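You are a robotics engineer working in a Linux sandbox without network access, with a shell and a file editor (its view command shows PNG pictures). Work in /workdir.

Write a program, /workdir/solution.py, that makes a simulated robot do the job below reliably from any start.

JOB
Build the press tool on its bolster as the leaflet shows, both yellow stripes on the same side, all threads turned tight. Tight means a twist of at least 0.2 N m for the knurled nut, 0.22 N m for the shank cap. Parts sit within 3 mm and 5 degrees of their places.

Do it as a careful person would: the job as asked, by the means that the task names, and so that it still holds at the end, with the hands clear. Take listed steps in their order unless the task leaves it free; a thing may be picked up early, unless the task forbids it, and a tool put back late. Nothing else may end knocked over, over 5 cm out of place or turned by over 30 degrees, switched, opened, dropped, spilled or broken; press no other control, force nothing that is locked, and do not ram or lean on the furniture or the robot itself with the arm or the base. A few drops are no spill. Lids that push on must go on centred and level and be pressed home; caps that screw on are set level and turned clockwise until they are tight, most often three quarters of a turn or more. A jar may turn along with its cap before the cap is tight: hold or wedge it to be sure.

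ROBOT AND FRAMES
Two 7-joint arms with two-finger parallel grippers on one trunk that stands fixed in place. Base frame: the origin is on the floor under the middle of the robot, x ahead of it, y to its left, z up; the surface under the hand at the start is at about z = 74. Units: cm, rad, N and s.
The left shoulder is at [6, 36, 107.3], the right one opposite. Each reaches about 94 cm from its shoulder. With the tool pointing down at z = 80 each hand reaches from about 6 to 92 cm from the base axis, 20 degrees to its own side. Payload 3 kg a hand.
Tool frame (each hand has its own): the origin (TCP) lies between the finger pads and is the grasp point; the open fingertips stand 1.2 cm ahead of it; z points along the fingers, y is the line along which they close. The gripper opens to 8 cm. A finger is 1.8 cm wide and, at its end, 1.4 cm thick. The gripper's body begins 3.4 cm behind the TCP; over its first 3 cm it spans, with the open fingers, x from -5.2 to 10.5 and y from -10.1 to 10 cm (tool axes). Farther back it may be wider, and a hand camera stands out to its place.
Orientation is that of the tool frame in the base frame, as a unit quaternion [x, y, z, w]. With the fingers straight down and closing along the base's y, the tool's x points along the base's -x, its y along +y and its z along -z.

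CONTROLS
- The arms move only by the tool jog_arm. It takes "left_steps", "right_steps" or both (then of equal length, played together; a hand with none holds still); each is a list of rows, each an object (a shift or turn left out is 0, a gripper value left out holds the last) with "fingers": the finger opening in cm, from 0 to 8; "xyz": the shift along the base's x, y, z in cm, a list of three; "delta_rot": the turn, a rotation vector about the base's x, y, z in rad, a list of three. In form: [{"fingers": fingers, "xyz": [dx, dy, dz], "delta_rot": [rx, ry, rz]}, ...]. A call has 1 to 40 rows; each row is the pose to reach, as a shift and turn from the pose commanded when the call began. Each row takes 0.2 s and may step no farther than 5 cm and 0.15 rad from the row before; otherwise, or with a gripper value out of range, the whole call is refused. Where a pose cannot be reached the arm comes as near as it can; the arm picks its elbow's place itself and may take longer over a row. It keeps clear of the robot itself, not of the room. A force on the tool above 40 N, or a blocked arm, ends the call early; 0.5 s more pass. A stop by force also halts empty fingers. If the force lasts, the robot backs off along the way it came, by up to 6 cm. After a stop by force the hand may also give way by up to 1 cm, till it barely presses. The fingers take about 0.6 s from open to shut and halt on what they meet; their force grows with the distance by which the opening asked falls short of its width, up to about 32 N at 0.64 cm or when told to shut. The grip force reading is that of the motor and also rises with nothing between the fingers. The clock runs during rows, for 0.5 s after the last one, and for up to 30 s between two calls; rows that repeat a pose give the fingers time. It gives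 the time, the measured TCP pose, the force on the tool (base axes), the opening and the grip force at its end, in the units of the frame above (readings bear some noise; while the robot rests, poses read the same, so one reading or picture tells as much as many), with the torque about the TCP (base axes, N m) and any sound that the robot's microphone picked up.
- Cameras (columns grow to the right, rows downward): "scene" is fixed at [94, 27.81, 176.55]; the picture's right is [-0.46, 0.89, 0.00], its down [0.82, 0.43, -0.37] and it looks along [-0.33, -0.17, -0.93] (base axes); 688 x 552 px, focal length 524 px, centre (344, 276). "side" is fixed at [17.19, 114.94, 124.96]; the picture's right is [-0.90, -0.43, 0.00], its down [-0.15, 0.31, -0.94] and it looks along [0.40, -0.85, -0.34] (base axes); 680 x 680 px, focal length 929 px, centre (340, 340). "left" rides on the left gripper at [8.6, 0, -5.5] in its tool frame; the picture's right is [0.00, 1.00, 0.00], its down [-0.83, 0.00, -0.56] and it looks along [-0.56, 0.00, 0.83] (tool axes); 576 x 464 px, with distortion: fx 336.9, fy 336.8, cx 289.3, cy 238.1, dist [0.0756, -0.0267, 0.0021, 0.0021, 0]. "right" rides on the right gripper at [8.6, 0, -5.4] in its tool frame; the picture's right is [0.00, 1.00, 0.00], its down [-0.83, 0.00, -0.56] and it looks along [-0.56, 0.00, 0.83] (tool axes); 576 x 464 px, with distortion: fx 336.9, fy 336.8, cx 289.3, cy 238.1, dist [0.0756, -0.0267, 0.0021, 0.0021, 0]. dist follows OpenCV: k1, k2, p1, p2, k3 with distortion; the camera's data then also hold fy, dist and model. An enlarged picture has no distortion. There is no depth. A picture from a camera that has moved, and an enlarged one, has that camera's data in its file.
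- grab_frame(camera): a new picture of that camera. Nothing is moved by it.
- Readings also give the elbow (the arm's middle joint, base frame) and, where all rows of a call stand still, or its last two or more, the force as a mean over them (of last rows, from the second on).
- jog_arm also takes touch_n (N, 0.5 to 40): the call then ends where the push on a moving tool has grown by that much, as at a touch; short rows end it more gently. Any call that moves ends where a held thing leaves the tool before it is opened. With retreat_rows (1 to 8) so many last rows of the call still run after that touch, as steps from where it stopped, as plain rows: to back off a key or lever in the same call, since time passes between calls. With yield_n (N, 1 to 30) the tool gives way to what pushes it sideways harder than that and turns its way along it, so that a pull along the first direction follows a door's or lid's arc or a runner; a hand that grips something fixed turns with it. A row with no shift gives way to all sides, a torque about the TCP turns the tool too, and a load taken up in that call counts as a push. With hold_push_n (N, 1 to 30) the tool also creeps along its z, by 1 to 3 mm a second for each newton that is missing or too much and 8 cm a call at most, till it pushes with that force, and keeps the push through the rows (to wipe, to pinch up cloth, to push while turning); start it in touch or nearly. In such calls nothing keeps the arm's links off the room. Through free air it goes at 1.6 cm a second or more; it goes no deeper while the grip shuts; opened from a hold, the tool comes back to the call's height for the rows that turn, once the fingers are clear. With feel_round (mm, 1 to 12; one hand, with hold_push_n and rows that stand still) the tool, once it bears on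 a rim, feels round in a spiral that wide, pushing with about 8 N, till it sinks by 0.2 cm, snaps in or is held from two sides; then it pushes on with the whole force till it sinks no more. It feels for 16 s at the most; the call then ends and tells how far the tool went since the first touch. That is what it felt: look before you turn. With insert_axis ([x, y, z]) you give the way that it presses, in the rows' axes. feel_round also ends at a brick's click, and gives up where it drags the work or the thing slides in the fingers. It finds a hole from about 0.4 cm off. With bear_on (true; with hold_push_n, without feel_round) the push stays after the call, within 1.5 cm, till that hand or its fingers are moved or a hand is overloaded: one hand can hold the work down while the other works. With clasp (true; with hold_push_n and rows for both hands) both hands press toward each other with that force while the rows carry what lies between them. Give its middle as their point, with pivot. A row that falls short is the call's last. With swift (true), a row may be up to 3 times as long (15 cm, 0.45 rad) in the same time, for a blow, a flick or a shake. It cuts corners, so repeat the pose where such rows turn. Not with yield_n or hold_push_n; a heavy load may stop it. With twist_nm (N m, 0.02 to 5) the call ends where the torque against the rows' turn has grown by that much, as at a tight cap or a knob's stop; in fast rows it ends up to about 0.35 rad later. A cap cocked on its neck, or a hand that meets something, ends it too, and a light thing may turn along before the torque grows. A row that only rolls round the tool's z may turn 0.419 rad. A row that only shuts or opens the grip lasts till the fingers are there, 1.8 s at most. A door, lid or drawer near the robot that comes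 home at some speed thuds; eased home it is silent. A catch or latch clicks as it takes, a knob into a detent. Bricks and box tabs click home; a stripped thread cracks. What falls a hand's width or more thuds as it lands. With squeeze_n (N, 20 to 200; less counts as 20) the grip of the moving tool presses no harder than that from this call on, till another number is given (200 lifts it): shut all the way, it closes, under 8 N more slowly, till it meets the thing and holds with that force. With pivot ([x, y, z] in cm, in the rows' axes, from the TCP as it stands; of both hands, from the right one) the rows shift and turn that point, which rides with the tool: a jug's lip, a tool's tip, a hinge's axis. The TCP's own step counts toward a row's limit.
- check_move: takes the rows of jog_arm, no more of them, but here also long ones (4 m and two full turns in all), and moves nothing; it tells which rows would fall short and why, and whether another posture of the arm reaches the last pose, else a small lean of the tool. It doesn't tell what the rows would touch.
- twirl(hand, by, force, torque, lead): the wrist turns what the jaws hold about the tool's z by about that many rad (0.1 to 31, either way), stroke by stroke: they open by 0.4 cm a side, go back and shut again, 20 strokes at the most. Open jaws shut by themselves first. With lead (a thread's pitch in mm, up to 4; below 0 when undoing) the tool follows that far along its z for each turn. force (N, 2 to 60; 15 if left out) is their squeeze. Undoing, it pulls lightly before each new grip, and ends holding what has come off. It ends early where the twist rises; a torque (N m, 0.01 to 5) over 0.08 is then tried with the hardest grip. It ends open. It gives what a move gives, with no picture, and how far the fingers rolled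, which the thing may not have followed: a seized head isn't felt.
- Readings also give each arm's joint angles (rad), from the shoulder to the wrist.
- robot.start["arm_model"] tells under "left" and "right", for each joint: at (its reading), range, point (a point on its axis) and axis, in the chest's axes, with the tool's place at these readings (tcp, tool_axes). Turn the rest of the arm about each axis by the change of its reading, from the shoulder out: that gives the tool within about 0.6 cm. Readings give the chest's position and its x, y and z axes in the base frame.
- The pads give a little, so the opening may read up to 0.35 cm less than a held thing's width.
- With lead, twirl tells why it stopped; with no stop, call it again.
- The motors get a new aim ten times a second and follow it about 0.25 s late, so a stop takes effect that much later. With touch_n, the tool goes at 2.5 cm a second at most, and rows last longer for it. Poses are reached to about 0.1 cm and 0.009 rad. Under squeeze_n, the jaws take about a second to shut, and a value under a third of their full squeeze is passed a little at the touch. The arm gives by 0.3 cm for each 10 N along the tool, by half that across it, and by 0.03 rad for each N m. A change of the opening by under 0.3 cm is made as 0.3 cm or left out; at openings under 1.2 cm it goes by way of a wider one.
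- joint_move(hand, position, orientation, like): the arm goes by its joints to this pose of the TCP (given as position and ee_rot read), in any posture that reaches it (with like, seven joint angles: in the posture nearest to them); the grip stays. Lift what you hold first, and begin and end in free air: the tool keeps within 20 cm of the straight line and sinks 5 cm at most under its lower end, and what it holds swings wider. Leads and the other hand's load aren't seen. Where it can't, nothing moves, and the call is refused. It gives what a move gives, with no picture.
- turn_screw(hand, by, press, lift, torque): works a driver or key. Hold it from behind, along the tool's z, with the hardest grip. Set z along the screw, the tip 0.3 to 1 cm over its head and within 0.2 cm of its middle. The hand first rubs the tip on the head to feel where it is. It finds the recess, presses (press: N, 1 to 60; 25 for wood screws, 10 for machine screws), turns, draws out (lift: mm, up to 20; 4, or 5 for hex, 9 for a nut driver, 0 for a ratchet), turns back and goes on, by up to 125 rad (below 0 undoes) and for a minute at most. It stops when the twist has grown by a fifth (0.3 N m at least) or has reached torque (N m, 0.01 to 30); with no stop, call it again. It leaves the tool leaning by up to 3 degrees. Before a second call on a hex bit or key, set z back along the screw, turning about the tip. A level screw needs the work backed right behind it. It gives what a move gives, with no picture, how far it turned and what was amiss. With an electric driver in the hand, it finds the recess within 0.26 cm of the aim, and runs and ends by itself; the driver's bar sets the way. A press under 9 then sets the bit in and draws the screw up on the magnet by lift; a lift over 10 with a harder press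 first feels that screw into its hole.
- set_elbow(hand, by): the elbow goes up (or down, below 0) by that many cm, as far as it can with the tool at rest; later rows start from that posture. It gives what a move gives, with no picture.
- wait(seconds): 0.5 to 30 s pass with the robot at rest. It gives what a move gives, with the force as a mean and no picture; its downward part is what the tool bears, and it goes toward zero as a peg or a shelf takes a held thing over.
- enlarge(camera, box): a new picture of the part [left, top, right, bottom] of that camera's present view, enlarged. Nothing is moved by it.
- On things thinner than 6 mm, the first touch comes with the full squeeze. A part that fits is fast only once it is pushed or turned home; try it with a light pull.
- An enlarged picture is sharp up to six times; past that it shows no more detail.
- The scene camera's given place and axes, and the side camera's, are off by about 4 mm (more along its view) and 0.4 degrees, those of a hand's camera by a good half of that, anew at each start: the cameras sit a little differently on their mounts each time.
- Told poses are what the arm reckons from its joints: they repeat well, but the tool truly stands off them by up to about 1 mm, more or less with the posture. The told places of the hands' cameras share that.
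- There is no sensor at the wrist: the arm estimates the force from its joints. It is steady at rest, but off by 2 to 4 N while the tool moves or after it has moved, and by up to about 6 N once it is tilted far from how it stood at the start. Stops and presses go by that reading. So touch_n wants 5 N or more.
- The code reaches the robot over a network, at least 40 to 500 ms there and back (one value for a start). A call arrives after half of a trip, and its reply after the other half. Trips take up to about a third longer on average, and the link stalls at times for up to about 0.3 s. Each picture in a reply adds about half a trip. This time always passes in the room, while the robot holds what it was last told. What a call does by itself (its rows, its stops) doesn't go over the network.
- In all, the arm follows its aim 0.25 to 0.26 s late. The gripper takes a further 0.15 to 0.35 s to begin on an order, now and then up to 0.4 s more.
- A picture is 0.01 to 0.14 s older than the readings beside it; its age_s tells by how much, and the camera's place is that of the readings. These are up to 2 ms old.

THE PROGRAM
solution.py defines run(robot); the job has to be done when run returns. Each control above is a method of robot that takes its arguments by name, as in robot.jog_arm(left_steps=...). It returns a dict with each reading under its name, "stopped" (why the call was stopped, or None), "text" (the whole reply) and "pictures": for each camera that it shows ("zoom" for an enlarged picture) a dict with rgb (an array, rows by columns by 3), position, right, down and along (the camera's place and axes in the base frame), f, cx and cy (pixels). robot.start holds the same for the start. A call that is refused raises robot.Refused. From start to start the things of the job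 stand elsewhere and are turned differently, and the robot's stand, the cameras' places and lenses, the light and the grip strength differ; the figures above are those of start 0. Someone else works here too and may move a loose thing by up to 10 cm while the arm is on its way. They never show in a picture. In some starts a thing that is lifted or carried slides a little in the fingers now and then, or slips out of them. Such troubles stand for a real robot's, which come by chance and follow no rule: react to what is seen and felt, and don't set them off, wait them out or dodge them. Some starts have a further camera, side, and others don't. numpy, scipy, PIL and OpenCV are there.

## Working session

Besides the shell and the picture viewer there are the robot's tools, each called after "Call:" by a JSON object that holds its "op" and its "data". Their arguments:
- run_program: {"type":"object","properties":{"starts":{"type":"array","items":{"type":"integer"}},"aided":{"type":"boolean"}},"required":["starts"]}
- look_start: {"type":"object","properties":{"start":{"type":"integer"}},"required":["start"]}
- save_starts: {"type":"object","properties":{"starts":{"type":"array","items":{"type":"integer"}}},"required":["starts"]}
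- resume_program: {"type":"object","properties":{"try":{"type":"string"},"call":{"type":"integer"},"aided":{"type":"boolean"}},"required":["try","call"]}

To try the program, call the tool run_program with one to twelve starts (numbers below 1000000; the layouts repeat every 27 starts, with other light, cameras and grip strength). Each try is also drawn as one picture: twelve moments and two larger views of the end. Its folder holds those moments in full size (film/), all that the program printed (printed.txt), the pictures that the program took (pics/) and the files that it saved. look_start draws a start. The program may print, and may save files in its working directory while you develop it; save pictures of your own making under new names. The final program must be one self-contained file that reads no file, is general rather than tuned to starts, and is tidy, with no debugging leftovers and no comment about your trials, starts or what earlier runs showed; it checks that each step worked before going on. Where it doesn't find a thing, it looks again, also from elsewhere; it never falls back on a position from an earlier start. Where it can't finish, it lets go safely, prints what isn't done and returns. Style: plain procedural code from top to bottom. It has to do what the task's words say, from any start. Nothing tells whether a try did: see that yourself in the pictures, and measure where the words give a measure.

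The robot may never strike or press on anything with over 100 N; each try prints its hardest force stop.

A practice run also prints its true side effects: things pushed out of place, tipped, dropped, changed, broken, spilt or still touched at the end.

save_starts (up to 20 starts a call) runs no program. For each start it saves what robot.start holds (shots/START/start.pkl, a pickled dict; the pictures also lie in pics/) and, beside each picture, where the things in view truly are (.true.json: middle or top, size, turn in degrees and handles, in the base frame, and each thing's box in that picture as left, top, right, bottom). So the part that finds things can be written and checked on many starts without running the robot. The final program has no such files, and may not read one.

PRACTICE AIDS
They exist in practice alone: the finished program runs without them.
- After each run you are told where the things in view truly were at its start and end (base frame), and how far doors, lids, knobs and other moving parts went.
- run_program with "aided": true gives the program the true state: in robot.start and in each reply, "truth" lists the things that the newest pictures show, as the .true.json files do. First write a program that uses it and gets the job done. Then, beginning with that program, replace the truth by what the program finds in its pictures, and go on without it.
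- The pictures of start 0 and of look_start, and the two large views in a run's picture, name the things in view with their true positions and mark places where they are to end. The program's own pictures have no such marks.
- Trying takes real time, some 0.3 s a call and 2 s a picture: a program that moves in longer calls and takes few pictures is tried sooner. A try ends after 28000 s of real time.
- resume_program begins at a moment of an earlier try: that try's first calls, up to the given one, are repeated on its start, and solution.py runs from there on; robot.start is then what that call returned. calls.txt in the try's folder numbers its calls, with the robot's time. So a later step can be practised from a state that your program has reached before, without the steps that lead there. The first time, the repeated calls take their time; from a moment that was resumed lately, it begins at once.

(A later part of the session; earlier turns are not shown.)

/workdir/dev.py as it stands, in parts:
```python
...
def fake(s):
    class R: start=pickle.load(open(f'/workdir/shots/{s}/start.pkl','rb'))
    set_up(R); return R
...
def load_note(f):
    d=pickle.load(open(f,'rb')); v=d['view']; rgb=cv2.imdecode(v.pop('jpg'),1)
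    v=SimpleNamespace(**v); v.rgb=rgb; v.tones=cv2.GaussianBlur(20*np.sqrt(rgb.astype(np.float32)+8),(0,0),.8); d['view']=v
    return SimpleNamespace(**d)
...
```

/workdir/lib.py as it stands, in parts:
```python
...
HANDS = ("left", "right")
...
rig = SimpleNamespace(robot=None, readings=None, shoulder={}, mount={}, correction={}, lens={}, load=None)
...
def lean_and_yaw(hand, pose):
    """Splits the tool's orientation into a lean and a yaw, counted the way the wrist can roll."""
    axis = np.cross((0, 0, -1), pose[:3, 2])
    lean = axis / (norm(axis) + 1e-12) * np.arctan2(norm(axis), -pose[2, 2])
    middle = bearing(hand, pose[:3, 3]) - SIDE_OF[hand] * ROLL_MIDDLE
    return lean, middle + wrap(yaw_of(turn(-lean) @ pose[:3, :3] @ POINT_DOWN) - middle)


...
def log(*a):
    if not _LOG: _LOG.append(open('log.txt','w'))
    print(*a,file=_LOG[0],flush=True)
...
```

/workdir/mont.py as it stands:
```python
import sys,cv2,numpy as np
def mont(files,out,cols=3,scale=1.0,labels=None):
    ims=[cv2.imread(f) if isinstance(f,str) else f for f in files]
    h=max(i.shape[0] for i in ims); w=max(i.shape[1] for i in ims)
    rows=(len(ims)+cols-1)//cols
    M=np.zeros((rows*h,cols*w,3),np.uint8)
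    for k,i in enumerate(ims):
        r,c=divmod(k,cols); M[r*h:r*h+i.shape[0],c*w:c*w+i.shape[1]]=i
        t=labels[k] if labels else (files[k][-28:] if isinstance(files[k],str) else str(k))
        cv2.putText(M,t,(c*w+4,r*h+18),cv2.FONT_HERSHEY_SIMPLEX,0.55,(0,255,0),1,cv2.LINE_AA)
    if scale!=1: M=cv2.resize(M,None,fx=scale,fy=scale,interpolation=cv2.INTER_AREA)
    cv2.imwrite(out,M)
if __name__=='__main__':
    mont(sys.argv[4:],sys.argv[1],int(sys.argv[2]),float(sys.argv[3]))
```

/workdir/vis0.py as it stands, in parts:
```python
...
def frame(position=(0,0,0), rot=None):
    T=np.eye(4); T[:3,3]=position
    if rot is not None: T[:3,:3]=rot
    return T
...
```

View /workdir/v/a.jpg

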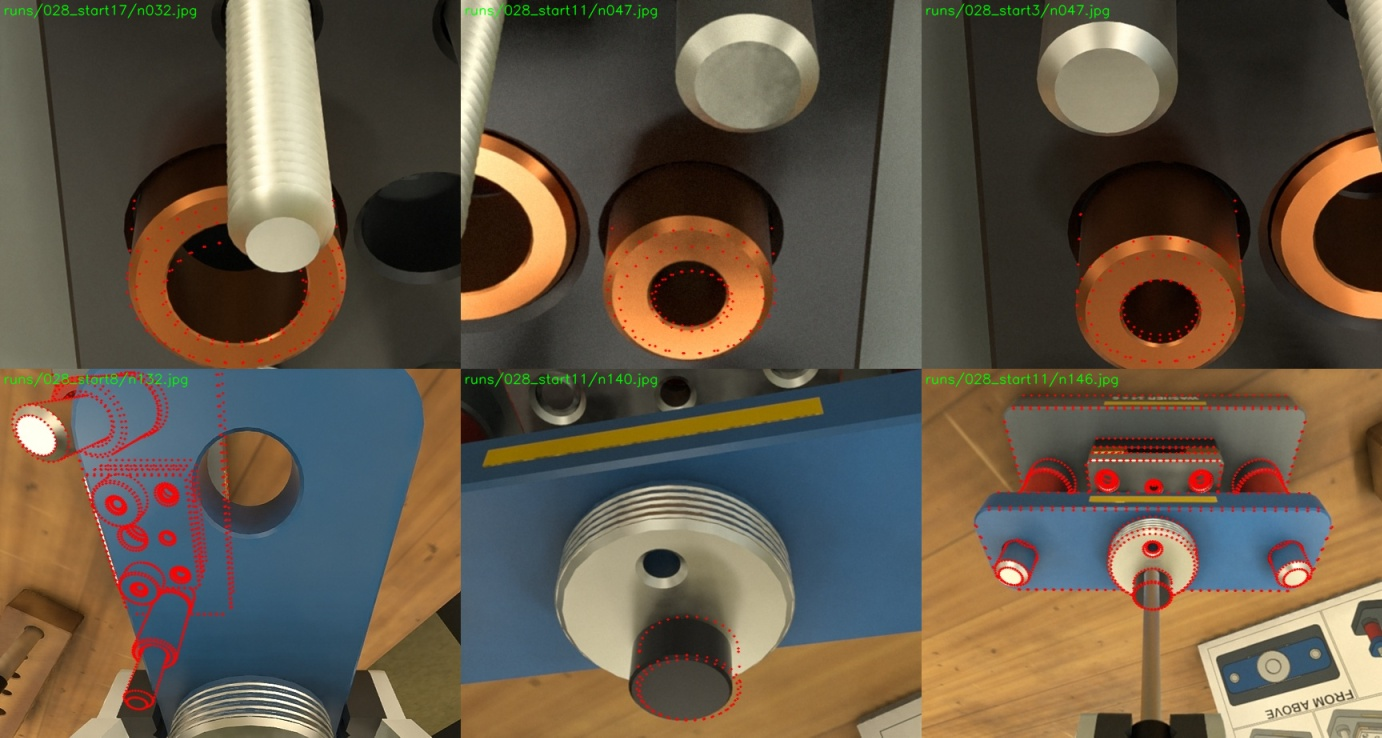

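```bash
cd /workdir && grep -A24 "seated small" runs/028_start3/log.txt | grep -v "push\|confirm" | cut -c1-200; python3 - <<'E'
from dev import *
fake(3)
for n in (47,48):
    d=load_note('runs/028_start3/n%03d.pkl'%n)
    for h in HANDS:
        r=d.readings; print(n,h,r[h+'_position'],r[h+'_joint angles'],r[h+'_elbow'], np.degrees(lean_and_yaw(h,frame(r[h+'_position'],Rotation.from_quat(r[h+'_ee_rot']).as_matrix()))[0]).round(0))
print(rig.readings['arm_model']['right']['range'])
E
python3 - <<'E'
import re,glob
for r in ('4','8','11','3'):
    L=open(f'/workdir/runs/028_start{r}/log.txt').read().splitlines()
    for l in L:
        if 'stopped' in l and 'TOUCH' not in l and 'twist' not in l: print(r,l[:260])
E
```

```text
[47] seated small button [77.55 -6.16 77.47  3.43] d [-0.   -0.    1.01  0.03 -0.08  0.  ] q 0.43 rt 525
[48] sight bolster [77.5  -4.94 74.08  3.38] d [ 0.02  0.02  0.01 -0.15  0.09 -0.06] q 0.78 rt 527
   line up [0.057 0.012]
   line up [-0.085 -0.   ]
   line up [ 0.017 -0.03 ]
!!!! TROUBLE small button the arm fell short t 431.0 call 286
   leaflet [103.041 -10.02   86.95 ] 0.81
47 left [36.1, 61.84, 102.03] [-0.848, -0.401, 0.138, 2.625, 0.068, 0.915, -0.063] [3.69, 31.62, 139.59] [ 0. -0.  0.]
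47 right [77.38, -6.19, 82.62] [0.534, 1.059, -0.23, 1.063, 0.236, 1.047, 0.243] [34.1, -21.59, 115.81] [-0.  0.  0.]
48 left [36.1, 61.84, 102.03] [-0.848, -0.401, 0.138, 2.625, 0.068, 0.913, -0.063] [3.69, 31.62, 139.59] [ 0. -0.  0.]
48 right [77.55, -6.16, 83.06] [0.534, 1.054, -0.232, 1.063, 0.23, 1.045, 0.237] [34.0, -21.58, 115.91] [-0. -0. -0.]
[[-2.86234, 2.86234], [-1.72788, 1.72788], [-2.86234, 2.86234], [0.10472, 3.03687], [-2.86234, 2.86234], [-0.57596, 3.12414], [-3.64774, 2.07694]]
4 spin 2.32 of 2.97 r t 672.8 p [72.23, -4.82, 81.18] F [-1.7, 0.2, -1.1] Tz 0.36 w 2.44 24.2 | stops so far: 1, the hardest at 52 N stopped in row 9 (right hand): the torque grew by the amount asked; the commanded pose is now the measured one
4 spin 0.11 of 2.97 r t 679.8 p [72.24, -4.93, 81.17] F [-0.1, -0.7, 1.1] Tz 0.37 w 2.46 24.1 | stops so far: 1, the hardest at 52 N stopped in row 3 (right hand): the torque grew by the amount asked; the commanded pose is now the measured one
4 spin 0.48 of 2.97 r t 687.6 p [72.15, -4.88, 81.19] F [-1.7, 0.7, 0.0] Tz 0.18 w 2.44 24.7 | stops so far: 1, the hardest at 52 N stopped in row 4 (right hand): the torque grew by the amount asked; the commanded pose is now the measured one
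4 spin 1.02 of 2.97 r t 825.6 p [66.91, -3.79, 81.21] F [-0.5, -1.6, 1.4] Tz 0.3 w 2.44 23.9 | stops so far: 1, the hardest at 52 N stopped in row 5 (right hand): the torque grew by the amount asked; the commanded pose is now the measured one
4 spin 0.10 of 2.97 r t 837.4 p [66.94, -3.67, 81.17] F [-0.8, 0.9, -1.0] Tz 0.27 w 2.44 23.9 | stops so far: 1, the hardest at 52 N stopped in row 3 (right hand): the torque grew by the amount asked; the commanded pose is now the measured one
4 spin 0.20 of 2.97 r t 853.4 p [67.02, -3.69, 81.11] F [-2.0, 1.9, -0.1] Tz 0.35 w 2.44 24.1 | stops so far: 1, the hardest at 52 N stopped in row 3 (right hand): the torque grew by the amount asked; the commanded pose is now the measured one
4 spin 0.15 of 2.97 r t 868.5 p [67.03, -3.67, 81.04] F [3.1, -1.3, -0.7] Tz 0.27 w 2.44 24.0 | stops so far: 1, the hardest at 52 N stopped in row 3 (right hand): the torque grew by the amount asked; the commanded pose is now the measured one
4 spin 0.15 of 2.97 r t 877.0 p [66.92, -3.64, 81.08] F [-2.9, 1.0, -0.7] Tz 0.37 w 2.44 23.4 | stops so far: 1, the hardest at 52 N stopped in row 3 (right hand): the torque grew by the amount asked; the commanded pose is now the measured one
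4 spin 1.53 of 2.97 l t 1207.4 p [69.59, -3.64, 89.25] F [0.9, -0.6, -0.6] Tz -0.22 w 2.5 23.9 | stops so far: 1, the hardest at 52 N stopped in row 7 (left hand): the torque grew by the amount asked; the commanded pose is now the measured one
4 spin 0.16 of 2.97 l t 1213.1 p [69.65, -3.68, 89.16] F [0.6, -0.6, -0.1] Tz -0.1 w 2.44 24.0 | stops so far: 1, the hardest at 52 N stopped in row 3 (left hand): the torque grew by the amount asked; the commanded pose is now the measured one
4 spin 0.03 of 2.97 l t 1220.6 p [69.63, -3.72, 89.14] F [1.4, -0.5, -0.4] Tz 0.01 w 2.48 24.0 | stops so far: 1, the hardest at 52 N stopped in row 3 (left hand): the torque grew by the amount asked; the commanded pose is now the measured one
8 spin 2.74 of 2.97 r t 708.3 p [70.39, -0.67, 81.81] F [0.2, -2.2, -0.2] Tz -0.06 w 2.38 44.0 | stopped in row 10 (right hand): the torque grew by the amount asked; the commanded pose is now the measured one
8 spin 2.97 of 2.97 r t 732.0 p [70.42, -0.65, 81.6] F [0.6, 0.3, -0.9] Tz 0.08 w 2.38 44.0 | stopped in row 10 (right hand): the torque grew by the amount asked; the commanded pose is now the measured one
8 spin 2.42 of 2.97 r t 789.0 p [70.46, -0.61, 81.2] F [-0.3, -2.2, 1.8] Tz -0.03 w 2.4 43.7 | stopped in row 10 (right hand): the torque grew by the amount asked; the commanded pose is now the measured one
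8 spin 0.09 of 2.97 r t 796.2 p [70.53, -0.67, 81.21] F [-2.4, -0.6, 2.5] Tz -0.21 w 2.4 43.8 | stopped in row 3 (right hand): the torque grew by the amount asked; the commanded pose is now the measured one
8 spin 0.27 of 2.97 r t 803.8 p [70.42, -0.57, 81.22] F [-0.1, 1.1, 1.4] Tz -0.13 w 2.4 44.1 | stopped in row 4 (right hand): the torque grew by the amount asked; the commanded pose is now the measured one
8 spin 2.07 of 2.97 r t 934.1 p [73.23, -5.3, 81.31] F [2.9, 2.1, 1.7] Tz -0.06 w 2.42 43.7 | stopped in row 9 (right hand): the torque grew by the amount asked; the commanded pose is now the measured one
8 spin 0.11 of 2.97 r t 940.5 p [73.21, -5.34, 81.2] F [-1.8, 1.4, 1.4] Tz -0.11 w 2.4 44.4 | stopped in row 3 (right hand): the torque grew by the amount asked; the commanded pose is now the measured one
8 spin 0.19 of 2.97 r t 948.2 p [73.23, -5.36, 81.29] F [-0.8, -0.8, 1.4] Tz -0.02 w 2.4 44.2 | stopped in row 3 (right hand): the torque grew by the amount asked; the commanded pose is now the measured one
11 spin 2.24 of 2.97 r t 824.8 p [76.32, -7.62, 81.22] F [0.0, -1.3, -1.2] Tz 0.06 w 2.44 29.8 | stopped in row 10 (right hand): the torque grew by the amount asked; the commanded pose is now the measured one
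11 spin 1.01 of 2.97 r t 833.3 p [76.32, -7.67, 81.26] F [-1.1, -0.9, -1.0] Tz 0.1 w 2.41 29.6 | stopped in row 6 (right hand): the torque grew by the amount asked; the commanded pose is now the measured one
11 spin 0.16 of 2.97 r t 838.9 p [76.37, -7.67, 81.26] F [-0.1, -1.6, -1.4] Tz -0.09 w 2.41 30.3 | stopped in row 3 (right hand): the torque grew by the amount asked; the commanded pose is now the measured one
11 spin 0.50 of 2.97 r t 847.7 p [76.34, -7.67, 81.25] F [-1.1, -0.7, -1.6] Tz -0.07 w 2.41 30.1 | stopped in row 4 (right hand): the torque grew by the amount asked; the commanded pose is now the measured one
11 spin 2.50 of 2.97 r t 985.7 p [73.87, -12.46, 81.27] F [-0.2, 0.0, 0.0] Tz -0.16 w 2.41 30.3 | stopped in row 9 (right hand): the torque grew by the amount asked; the commanded pose is now the measured one
11 spin 0.06 of 2.97 r t 993.7 p [73.86, -12.56, 81.26] F [1.9, -1.5, -1.4] Tz 0.08 w 2.41 30.1 | stopped in row 3 (right hand): the torque grew by the amount asked; the commanded pose is now the measured one
11 spin 0.23 of 2.97 r t 1003.2 p [73.84, -12.54, 81.21] F [-0.2, 0.0, -0.1] Tz -0.21 w 2.44 30.1 | stopped in row 4 (right hand): the torque grew by the amount asked; the commanded pose is now the measured one
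11 !!!! TROUBLE thick punch stopped in row 6 (left hand): the held thing left the tool; the commanded pose is now the measured one t 1239.4 call 685
11 !!!! TROUBLE cap stopped in row 7 (right hand): the held thing left the tool; the commanded pose is now the measured one t 1422.2 call 795
11 spin 1.25 of 2.97 r t 1532.3 p [74.51, -9.86, 89.22] F [0.1, 1.3, -0.6] Tz -0.09 w 2.49 30.1 | stopped in row 7 (right hand): the torque grew by the amount asked; the commanded pose is now the measured one
11 spin 0.15 of 2.97 r t 1538.1 p [74.61, -9.9, 89.18] F [3.3, 1.4, -1.0] Tz -0.16 w 2.44 30.5 | stopped in row 3 (right hand): the torque grew by the amount asked; the commanded pose is now the measured one
11 spin 0.26 of 2.97 r t 1546.8 p [74.54, -9.84, 89.12] F [2.0, -1.9, -0.8] Tz -0.14 w 2.46 30.3 | stopped in row 4 (right hand): the torque grew by the amount asked; the commanded pose is now the measured one
```

```bash
cd /workdir && cat > summ.py <<'E'
import sys,re
for r in sys.argv[1:]:
    out=[];cur=None
    for l in open(f'runs/{r}/log.txt').read().splitlines():
        if l.startswith('==== step'): cur=[l.split(' t ')[0][10:]+':']; out.append(cur)
        if cur is None: continue
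        m=re.match(r'\[(\d+)\] (\w+) ([a-z ]+) \[.*?\] d \[(.*?)\] q (\S+)',l)
        if m:
            d=[float(x) for x in m[4].split()]; q=float(m[5]); w=m[2]
            if w=='seated':
                if q<.55 or abs(d[2])>.1: cur.append('seen[%s]%.2f/%.2f'%(m[1],d[2],q))
            elif w=='held':
                if q<.55 or max(map(abs,d[:3]))>.25 or max(map(abs,d[3:]))>2: cur.append('held[%s]%.2f(%.2f,%.2f,%.0f°)'%(m[1],q,(d[0]**2+d[1]**2)**.5,d[2],max(map(abs,d[3:]))))
            elif q<.55 or max(map(abs,d[:2]))>.5 or abs(d[2])>.12: cur.append('sight[%s]%s %.2f(%.1f,%.2f)'%(m[1],m[3][:4],q,(d[0]**2+d[1]**2)**.5,d[2]))
        m=re.match(r'== (take|tighten) (.*) (left|right) tilt (\S+)',l)
        if m and (m[4]!='0' or m[1]=='take' and (m[2] not in cur[0] or 'T' in cur)): cur.append('%s %s%s'%(m[1][:4] if m[2] in cur[0] else m[2],m[3][0],m[4]))
        if m and m[1]=='take': cur.append('T')
        m=re.match(r'\s+over the seat (\S+)',l)
        if m and (float(m[1])>.15 or float(m[1])<-.15): cur.append('o'+m[1])
        if 'TROUBLE' in l: cur.append('!!'+l[13:70])
    print('#',r,' | '.join(' '.join(x for x in c if x!='T') for c in out if len([x for x in c if x!='T'])>1))
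E
python3 summ.py 028_start{4,8,11,3}
```

```text
# 028_start4 0 dowel: o0.55 seen[8]0.66/0.61 seen[11]0.01/0.45 | 1 dowel: o0.27 seen[18]0.35/0.65 | 3 large button: o0.92 seen[35]1.09/0.42 | 4 small button: sight[40]smal 0.07(0.3,0.01) !!small button the small button is not where it was t 311.6 | 4 small button: held[45]0.52(0.00,0.05,0°) o0.89 seen[48]1.05/0.52 | 5 guide: held[55]0.84(0.05,-0.07,2°) | 6 guide: held[62]0.84(0.11,-0.14,4°) held[63]0.91(0.01,-0.21,4°) | 7 stripper: held[69]0.84(0.02,-0.51,0°) held[70]0.86(0.03,-0.54,0°) | 8 nut: o0.92 seen[80]0.15/0.63 | 9 nut: o0.88 seen[88]0.13/0.36 | 10 pillar: take l12 held[92]0.84(0.46,-0.49,2°) held[93]0.85(0.45,-0.45,2°) | 11 pillar: held[99]0.80(0.28,-0.34,1°) held[100]0.80(0.29,-0.36,1°) | 14 punch plate: sight[119]bols 0.41(0.1,0.03) | 15 thick punch: o0.39 | 16 thin punch: held[135]0.79(0.36,-0.20,2°) o0.41 | 17 cap: sight[138]cap 0.82(0.1,-0.16) o0.71
# 028_start8 1 dowel: o0.27 seen[15]0.20/0.47 | 2 die plate: take l0 | 3 large button: o0.97 seen[36]1.12/0.34 !!large button the large button is not seen on the bolster  | 3 large button: seen[39]1.21/0.38 | 4 small button: take l23 take l0 o0.89 seen[53]0.77/0.44 | 6 guide: pillar l0 take l31 held[70]0.13(0.29,-1.30,11°) held[71]0.17(0.43,-1.25,12°) sight[72]guid 0.40(0.2,-0.00) take r0 sight[73]guid 0.51(0.1,0.00) | 7 stripper: o0.48 | 8 nut: o0.82 | 9 nut: o0.85 | 10 pillar: held[105]0.77(0.22,-0.35,1°) held[106]0.78(0.20,-0.29,2°) | 14 punch plate: sight[132]bols 0.37(0.1,0.01) !!punch plate the bolster is not where it was t 1102.3 call | 14 punch plate: sight[138]bols 0.35(0.1,0.01) !!punch plate the bolster is not where it was t 1158.0 call | 14 punch plate: sight[144]bols 0.37(0.1,0.01) !!punch plate the bolster is not where it was t 1213.2 call | 14 punch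 plate: sight[150]bols 0.34(0.1,0.04) !!punch plate the bolster is not where it was t 1268.3 call | 14 punch plate: sight[156]bols 0.34(0.2,0.00) !!punch plate the bolster is not where it was t 1323.3 call
# 028_start11 0 dowel: take l6 | 1 dowel: take l12 | 2 die plate: take r31 take r0 | 3 large button: take r0 o0.86 seen[37]0.78/0.40 | 4 small button: o0.92 seen[47]0.86/0.36 | 6 guide: take r0 | 7 stripper: take r31 take r0 | 8 nut: o0.91 seen[87]0.11/0.66 | 9 nut: o0.92 seen[95]0.11/0.69 | 10 pillar: take l12 held[99]0.83(0.23,-0.44,1°) held[100]0.83(0.22,-0.40,2°) | 11 pillar: take l12 held[106]0.86(0.21,-0.28,1°) held[107]0.87(0.22,-0.28,1°) | 14 punch plate: take r18 | 15 thick punch: take l12 !!thick punch stopped in row 6 (left hand): the held thing  | 15 thick punch: take l12 o0.39 seen[140]0.01/0.23 !!thick punch the thick punch is not seen on the bolster t  | 16 thin punch: take l12 o0.52 | 17 cap: !!cap stopped in row 7 (right hand): the held thing left th | 17 cap: o0.66
# 028_start3 0 dowel: take l12 held[5]0.72(0.10,-1.15,1°) held[6]0.80(0.19,-1.06,1°) | 1 dowel: take l23 | 2 die plate: take r0 | 3 large button: take r0 o0.70 seen[37]1.10/0.69 | 4 small button: o0.90 seen[47]1.01/0.43 !!small button the arm fell short t 431.0 call 286 | 4 small button: sight[50]smal 0.01(2.3,0.00) !!small button the small button is not where it was t 461.8 | 4 small button: sight[52]smal 0.02(1.4,0.00) !!small button the small button is not where it was t 489.5 | 4 small button: sight[54]smal 0.01(2.0,-0.00) !!small button the small button is not where it was t 517.0 | 4 small button: sight[56]smal 0.02(1.7,-0.00) !!small button the small button is not where it was t 546.4
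```

```bash
cd /workdir && python3 mont.py v/a.jpg 3 0.8 runs/028_start8/n0{69,70,72,73}.jpg runs/028_start4/n088.jpg runs/028_start4/n119.jpg; grep -A9 "^\[69\]" runs/028_start8/log.txt | cut -c1-180;  grep -A4 "^\[72\]" runs/028_start8/log.txt | cut -c1-180; grep "confirm small" runs/028_start3/log.txt | head -12 | tr '\n' ' '
```

```text
[69] sight guide [ 91.81  25.75  74.03 132.93] d [-0.01 -0.03 -0.03  0.07  0.03  0.05] q 0.86 rt 719
gripped guide 0.06 l t 553.5 p [91.83, 25.74, 75.61] F [0.0, 0.8, -0.2] Tz -0.06 w 2.15 44.6 | 
[70] held guide [ 57.7   14.06  75.14 -80.59] d [-0.28  0.07 -1.3   3.05 11.29 -0.05] q 0.13 rt 735
[71] held guide [ 57.57  14.12  75.19 -80.55] d [ -0.41   0.12  -1.25  -3.21 -11.94   0.11] q 0.17 rt 736
   line up [-0.006  0.003 -0.013  0.002]
down l t 566.8 p [58.0, 14.02, 75.66] F [-0.8, 1.9, 0.6] Tz 0.09 w 2.15 43.5 | 
   push [58.   14.02 75.66] [ 0.5 -0.8  0.8] short 0.01
[72] sight guide [ 58.08  13.82  74.08 -94.39] d [  0.08  -0.18  -0.     0.01  -0.01 -14.39] q 0.40 rt 745
== take guide right tilt 0 cost 0.0
[73] sight guide [  58.08   13.95   74.08 -104.77] d [ -0.     0.12   0.    -0.03   0.   -10.37] q 0.51 rt 750
[72] sight guide [ 58.08  13.82  74.08 -94.39] d [  0.08  -0.18  -0.     0.01  -0.01 -14.39] q 0.40 rt 745
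== take guide right tilt 0 cost 0.0
[73] sight guide [  58.08   13.95   74.08 -104.77] d [ -0.     0.12   0.    -0.03   0.   -10.37] q 0.51 rt 750
gripped guide 0.05 r t 590.5 p [58.07, 13.91, 75.41] F [1.5, 1.4, -0.1] Tz 0.13 w 5.55 43.4 | 
[74] sight bolster [ 71.33  -3.29  74.04 -59.55] d [ 0.04 -0.07  0.05 -0.13 -0.07  0.  ] q 0.76 rt 761
   confirm small button [64.5 12.5] ['0.76']    confirm small button [47.1  0.9] ['0.42']    confirm small button [39.5 12.3] ['0.64']    confirm small button [45.9  0.4] ['0.45']    confirm small button [38.9 12.4] ['0.62']    confirm small button [39.  12.4] ['0.65']    confirm small button [38.9 12.4] ['0.62'] 
```

View /workdir/v/a.jpg

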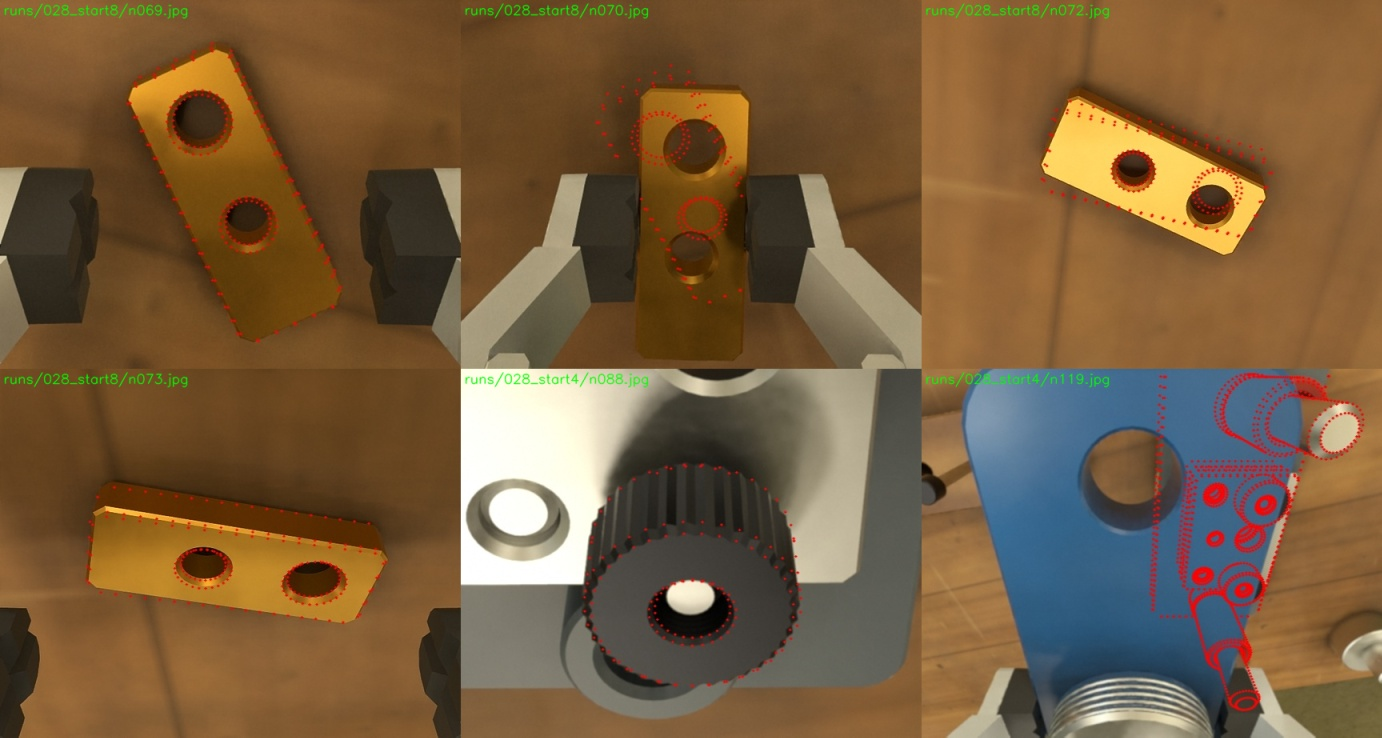

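```bash
cd /workdir && ls && wc -l src/*.py
```

```text
__pycache__
build.py
dbg.py
dev.py
dm_left0.pkl
e1.py
e2.py
e3.py
ex.py
finger.pkl
geo.py
geo1.py
geo2.py
geo3.py
geo4.py
geo5.py
geo6.py
lay
lib.py
mont.py
mounts.pkl
nut.pkl
pics
pushes.py
runq.sh
runs
shots
solution.py
src
src_bak1
st.pkl
start0
state_a.pkl
state_a2.pkl
state_b.pkl
state_c.pkl
state_p10.pkl
state_p11.pkl
state_p12.pkl
state_p13.pkl
state_p14.pkl
state_p15.pkl
state_p16.pkl
state_p17.pkl
state_p9.pkl
state_s10.pkl
state_s11.pkl
state_s12.pkl
state_s13.pkl
state_s14.pkl
state_s15.pkl
state_s17.pkl
state_s9.pkl
summ.py
sv.py
t_col.py
t_held.py
t_leaf.py
t_nut.py
t_plan.py
t_sv.py
t_sv2.py
t_top.py
t_w2.py
t_why.py
v
vis0.py
  210 src/1_shapes.py
  167 src/2_fit.py
  118 src/3_arm.py
   46 src/4_look.py
  146 src/5_survey.py
  181 src/6_plan.py
  328 src/7_handle.py
  108 src/8_job.py
 1304 total
```

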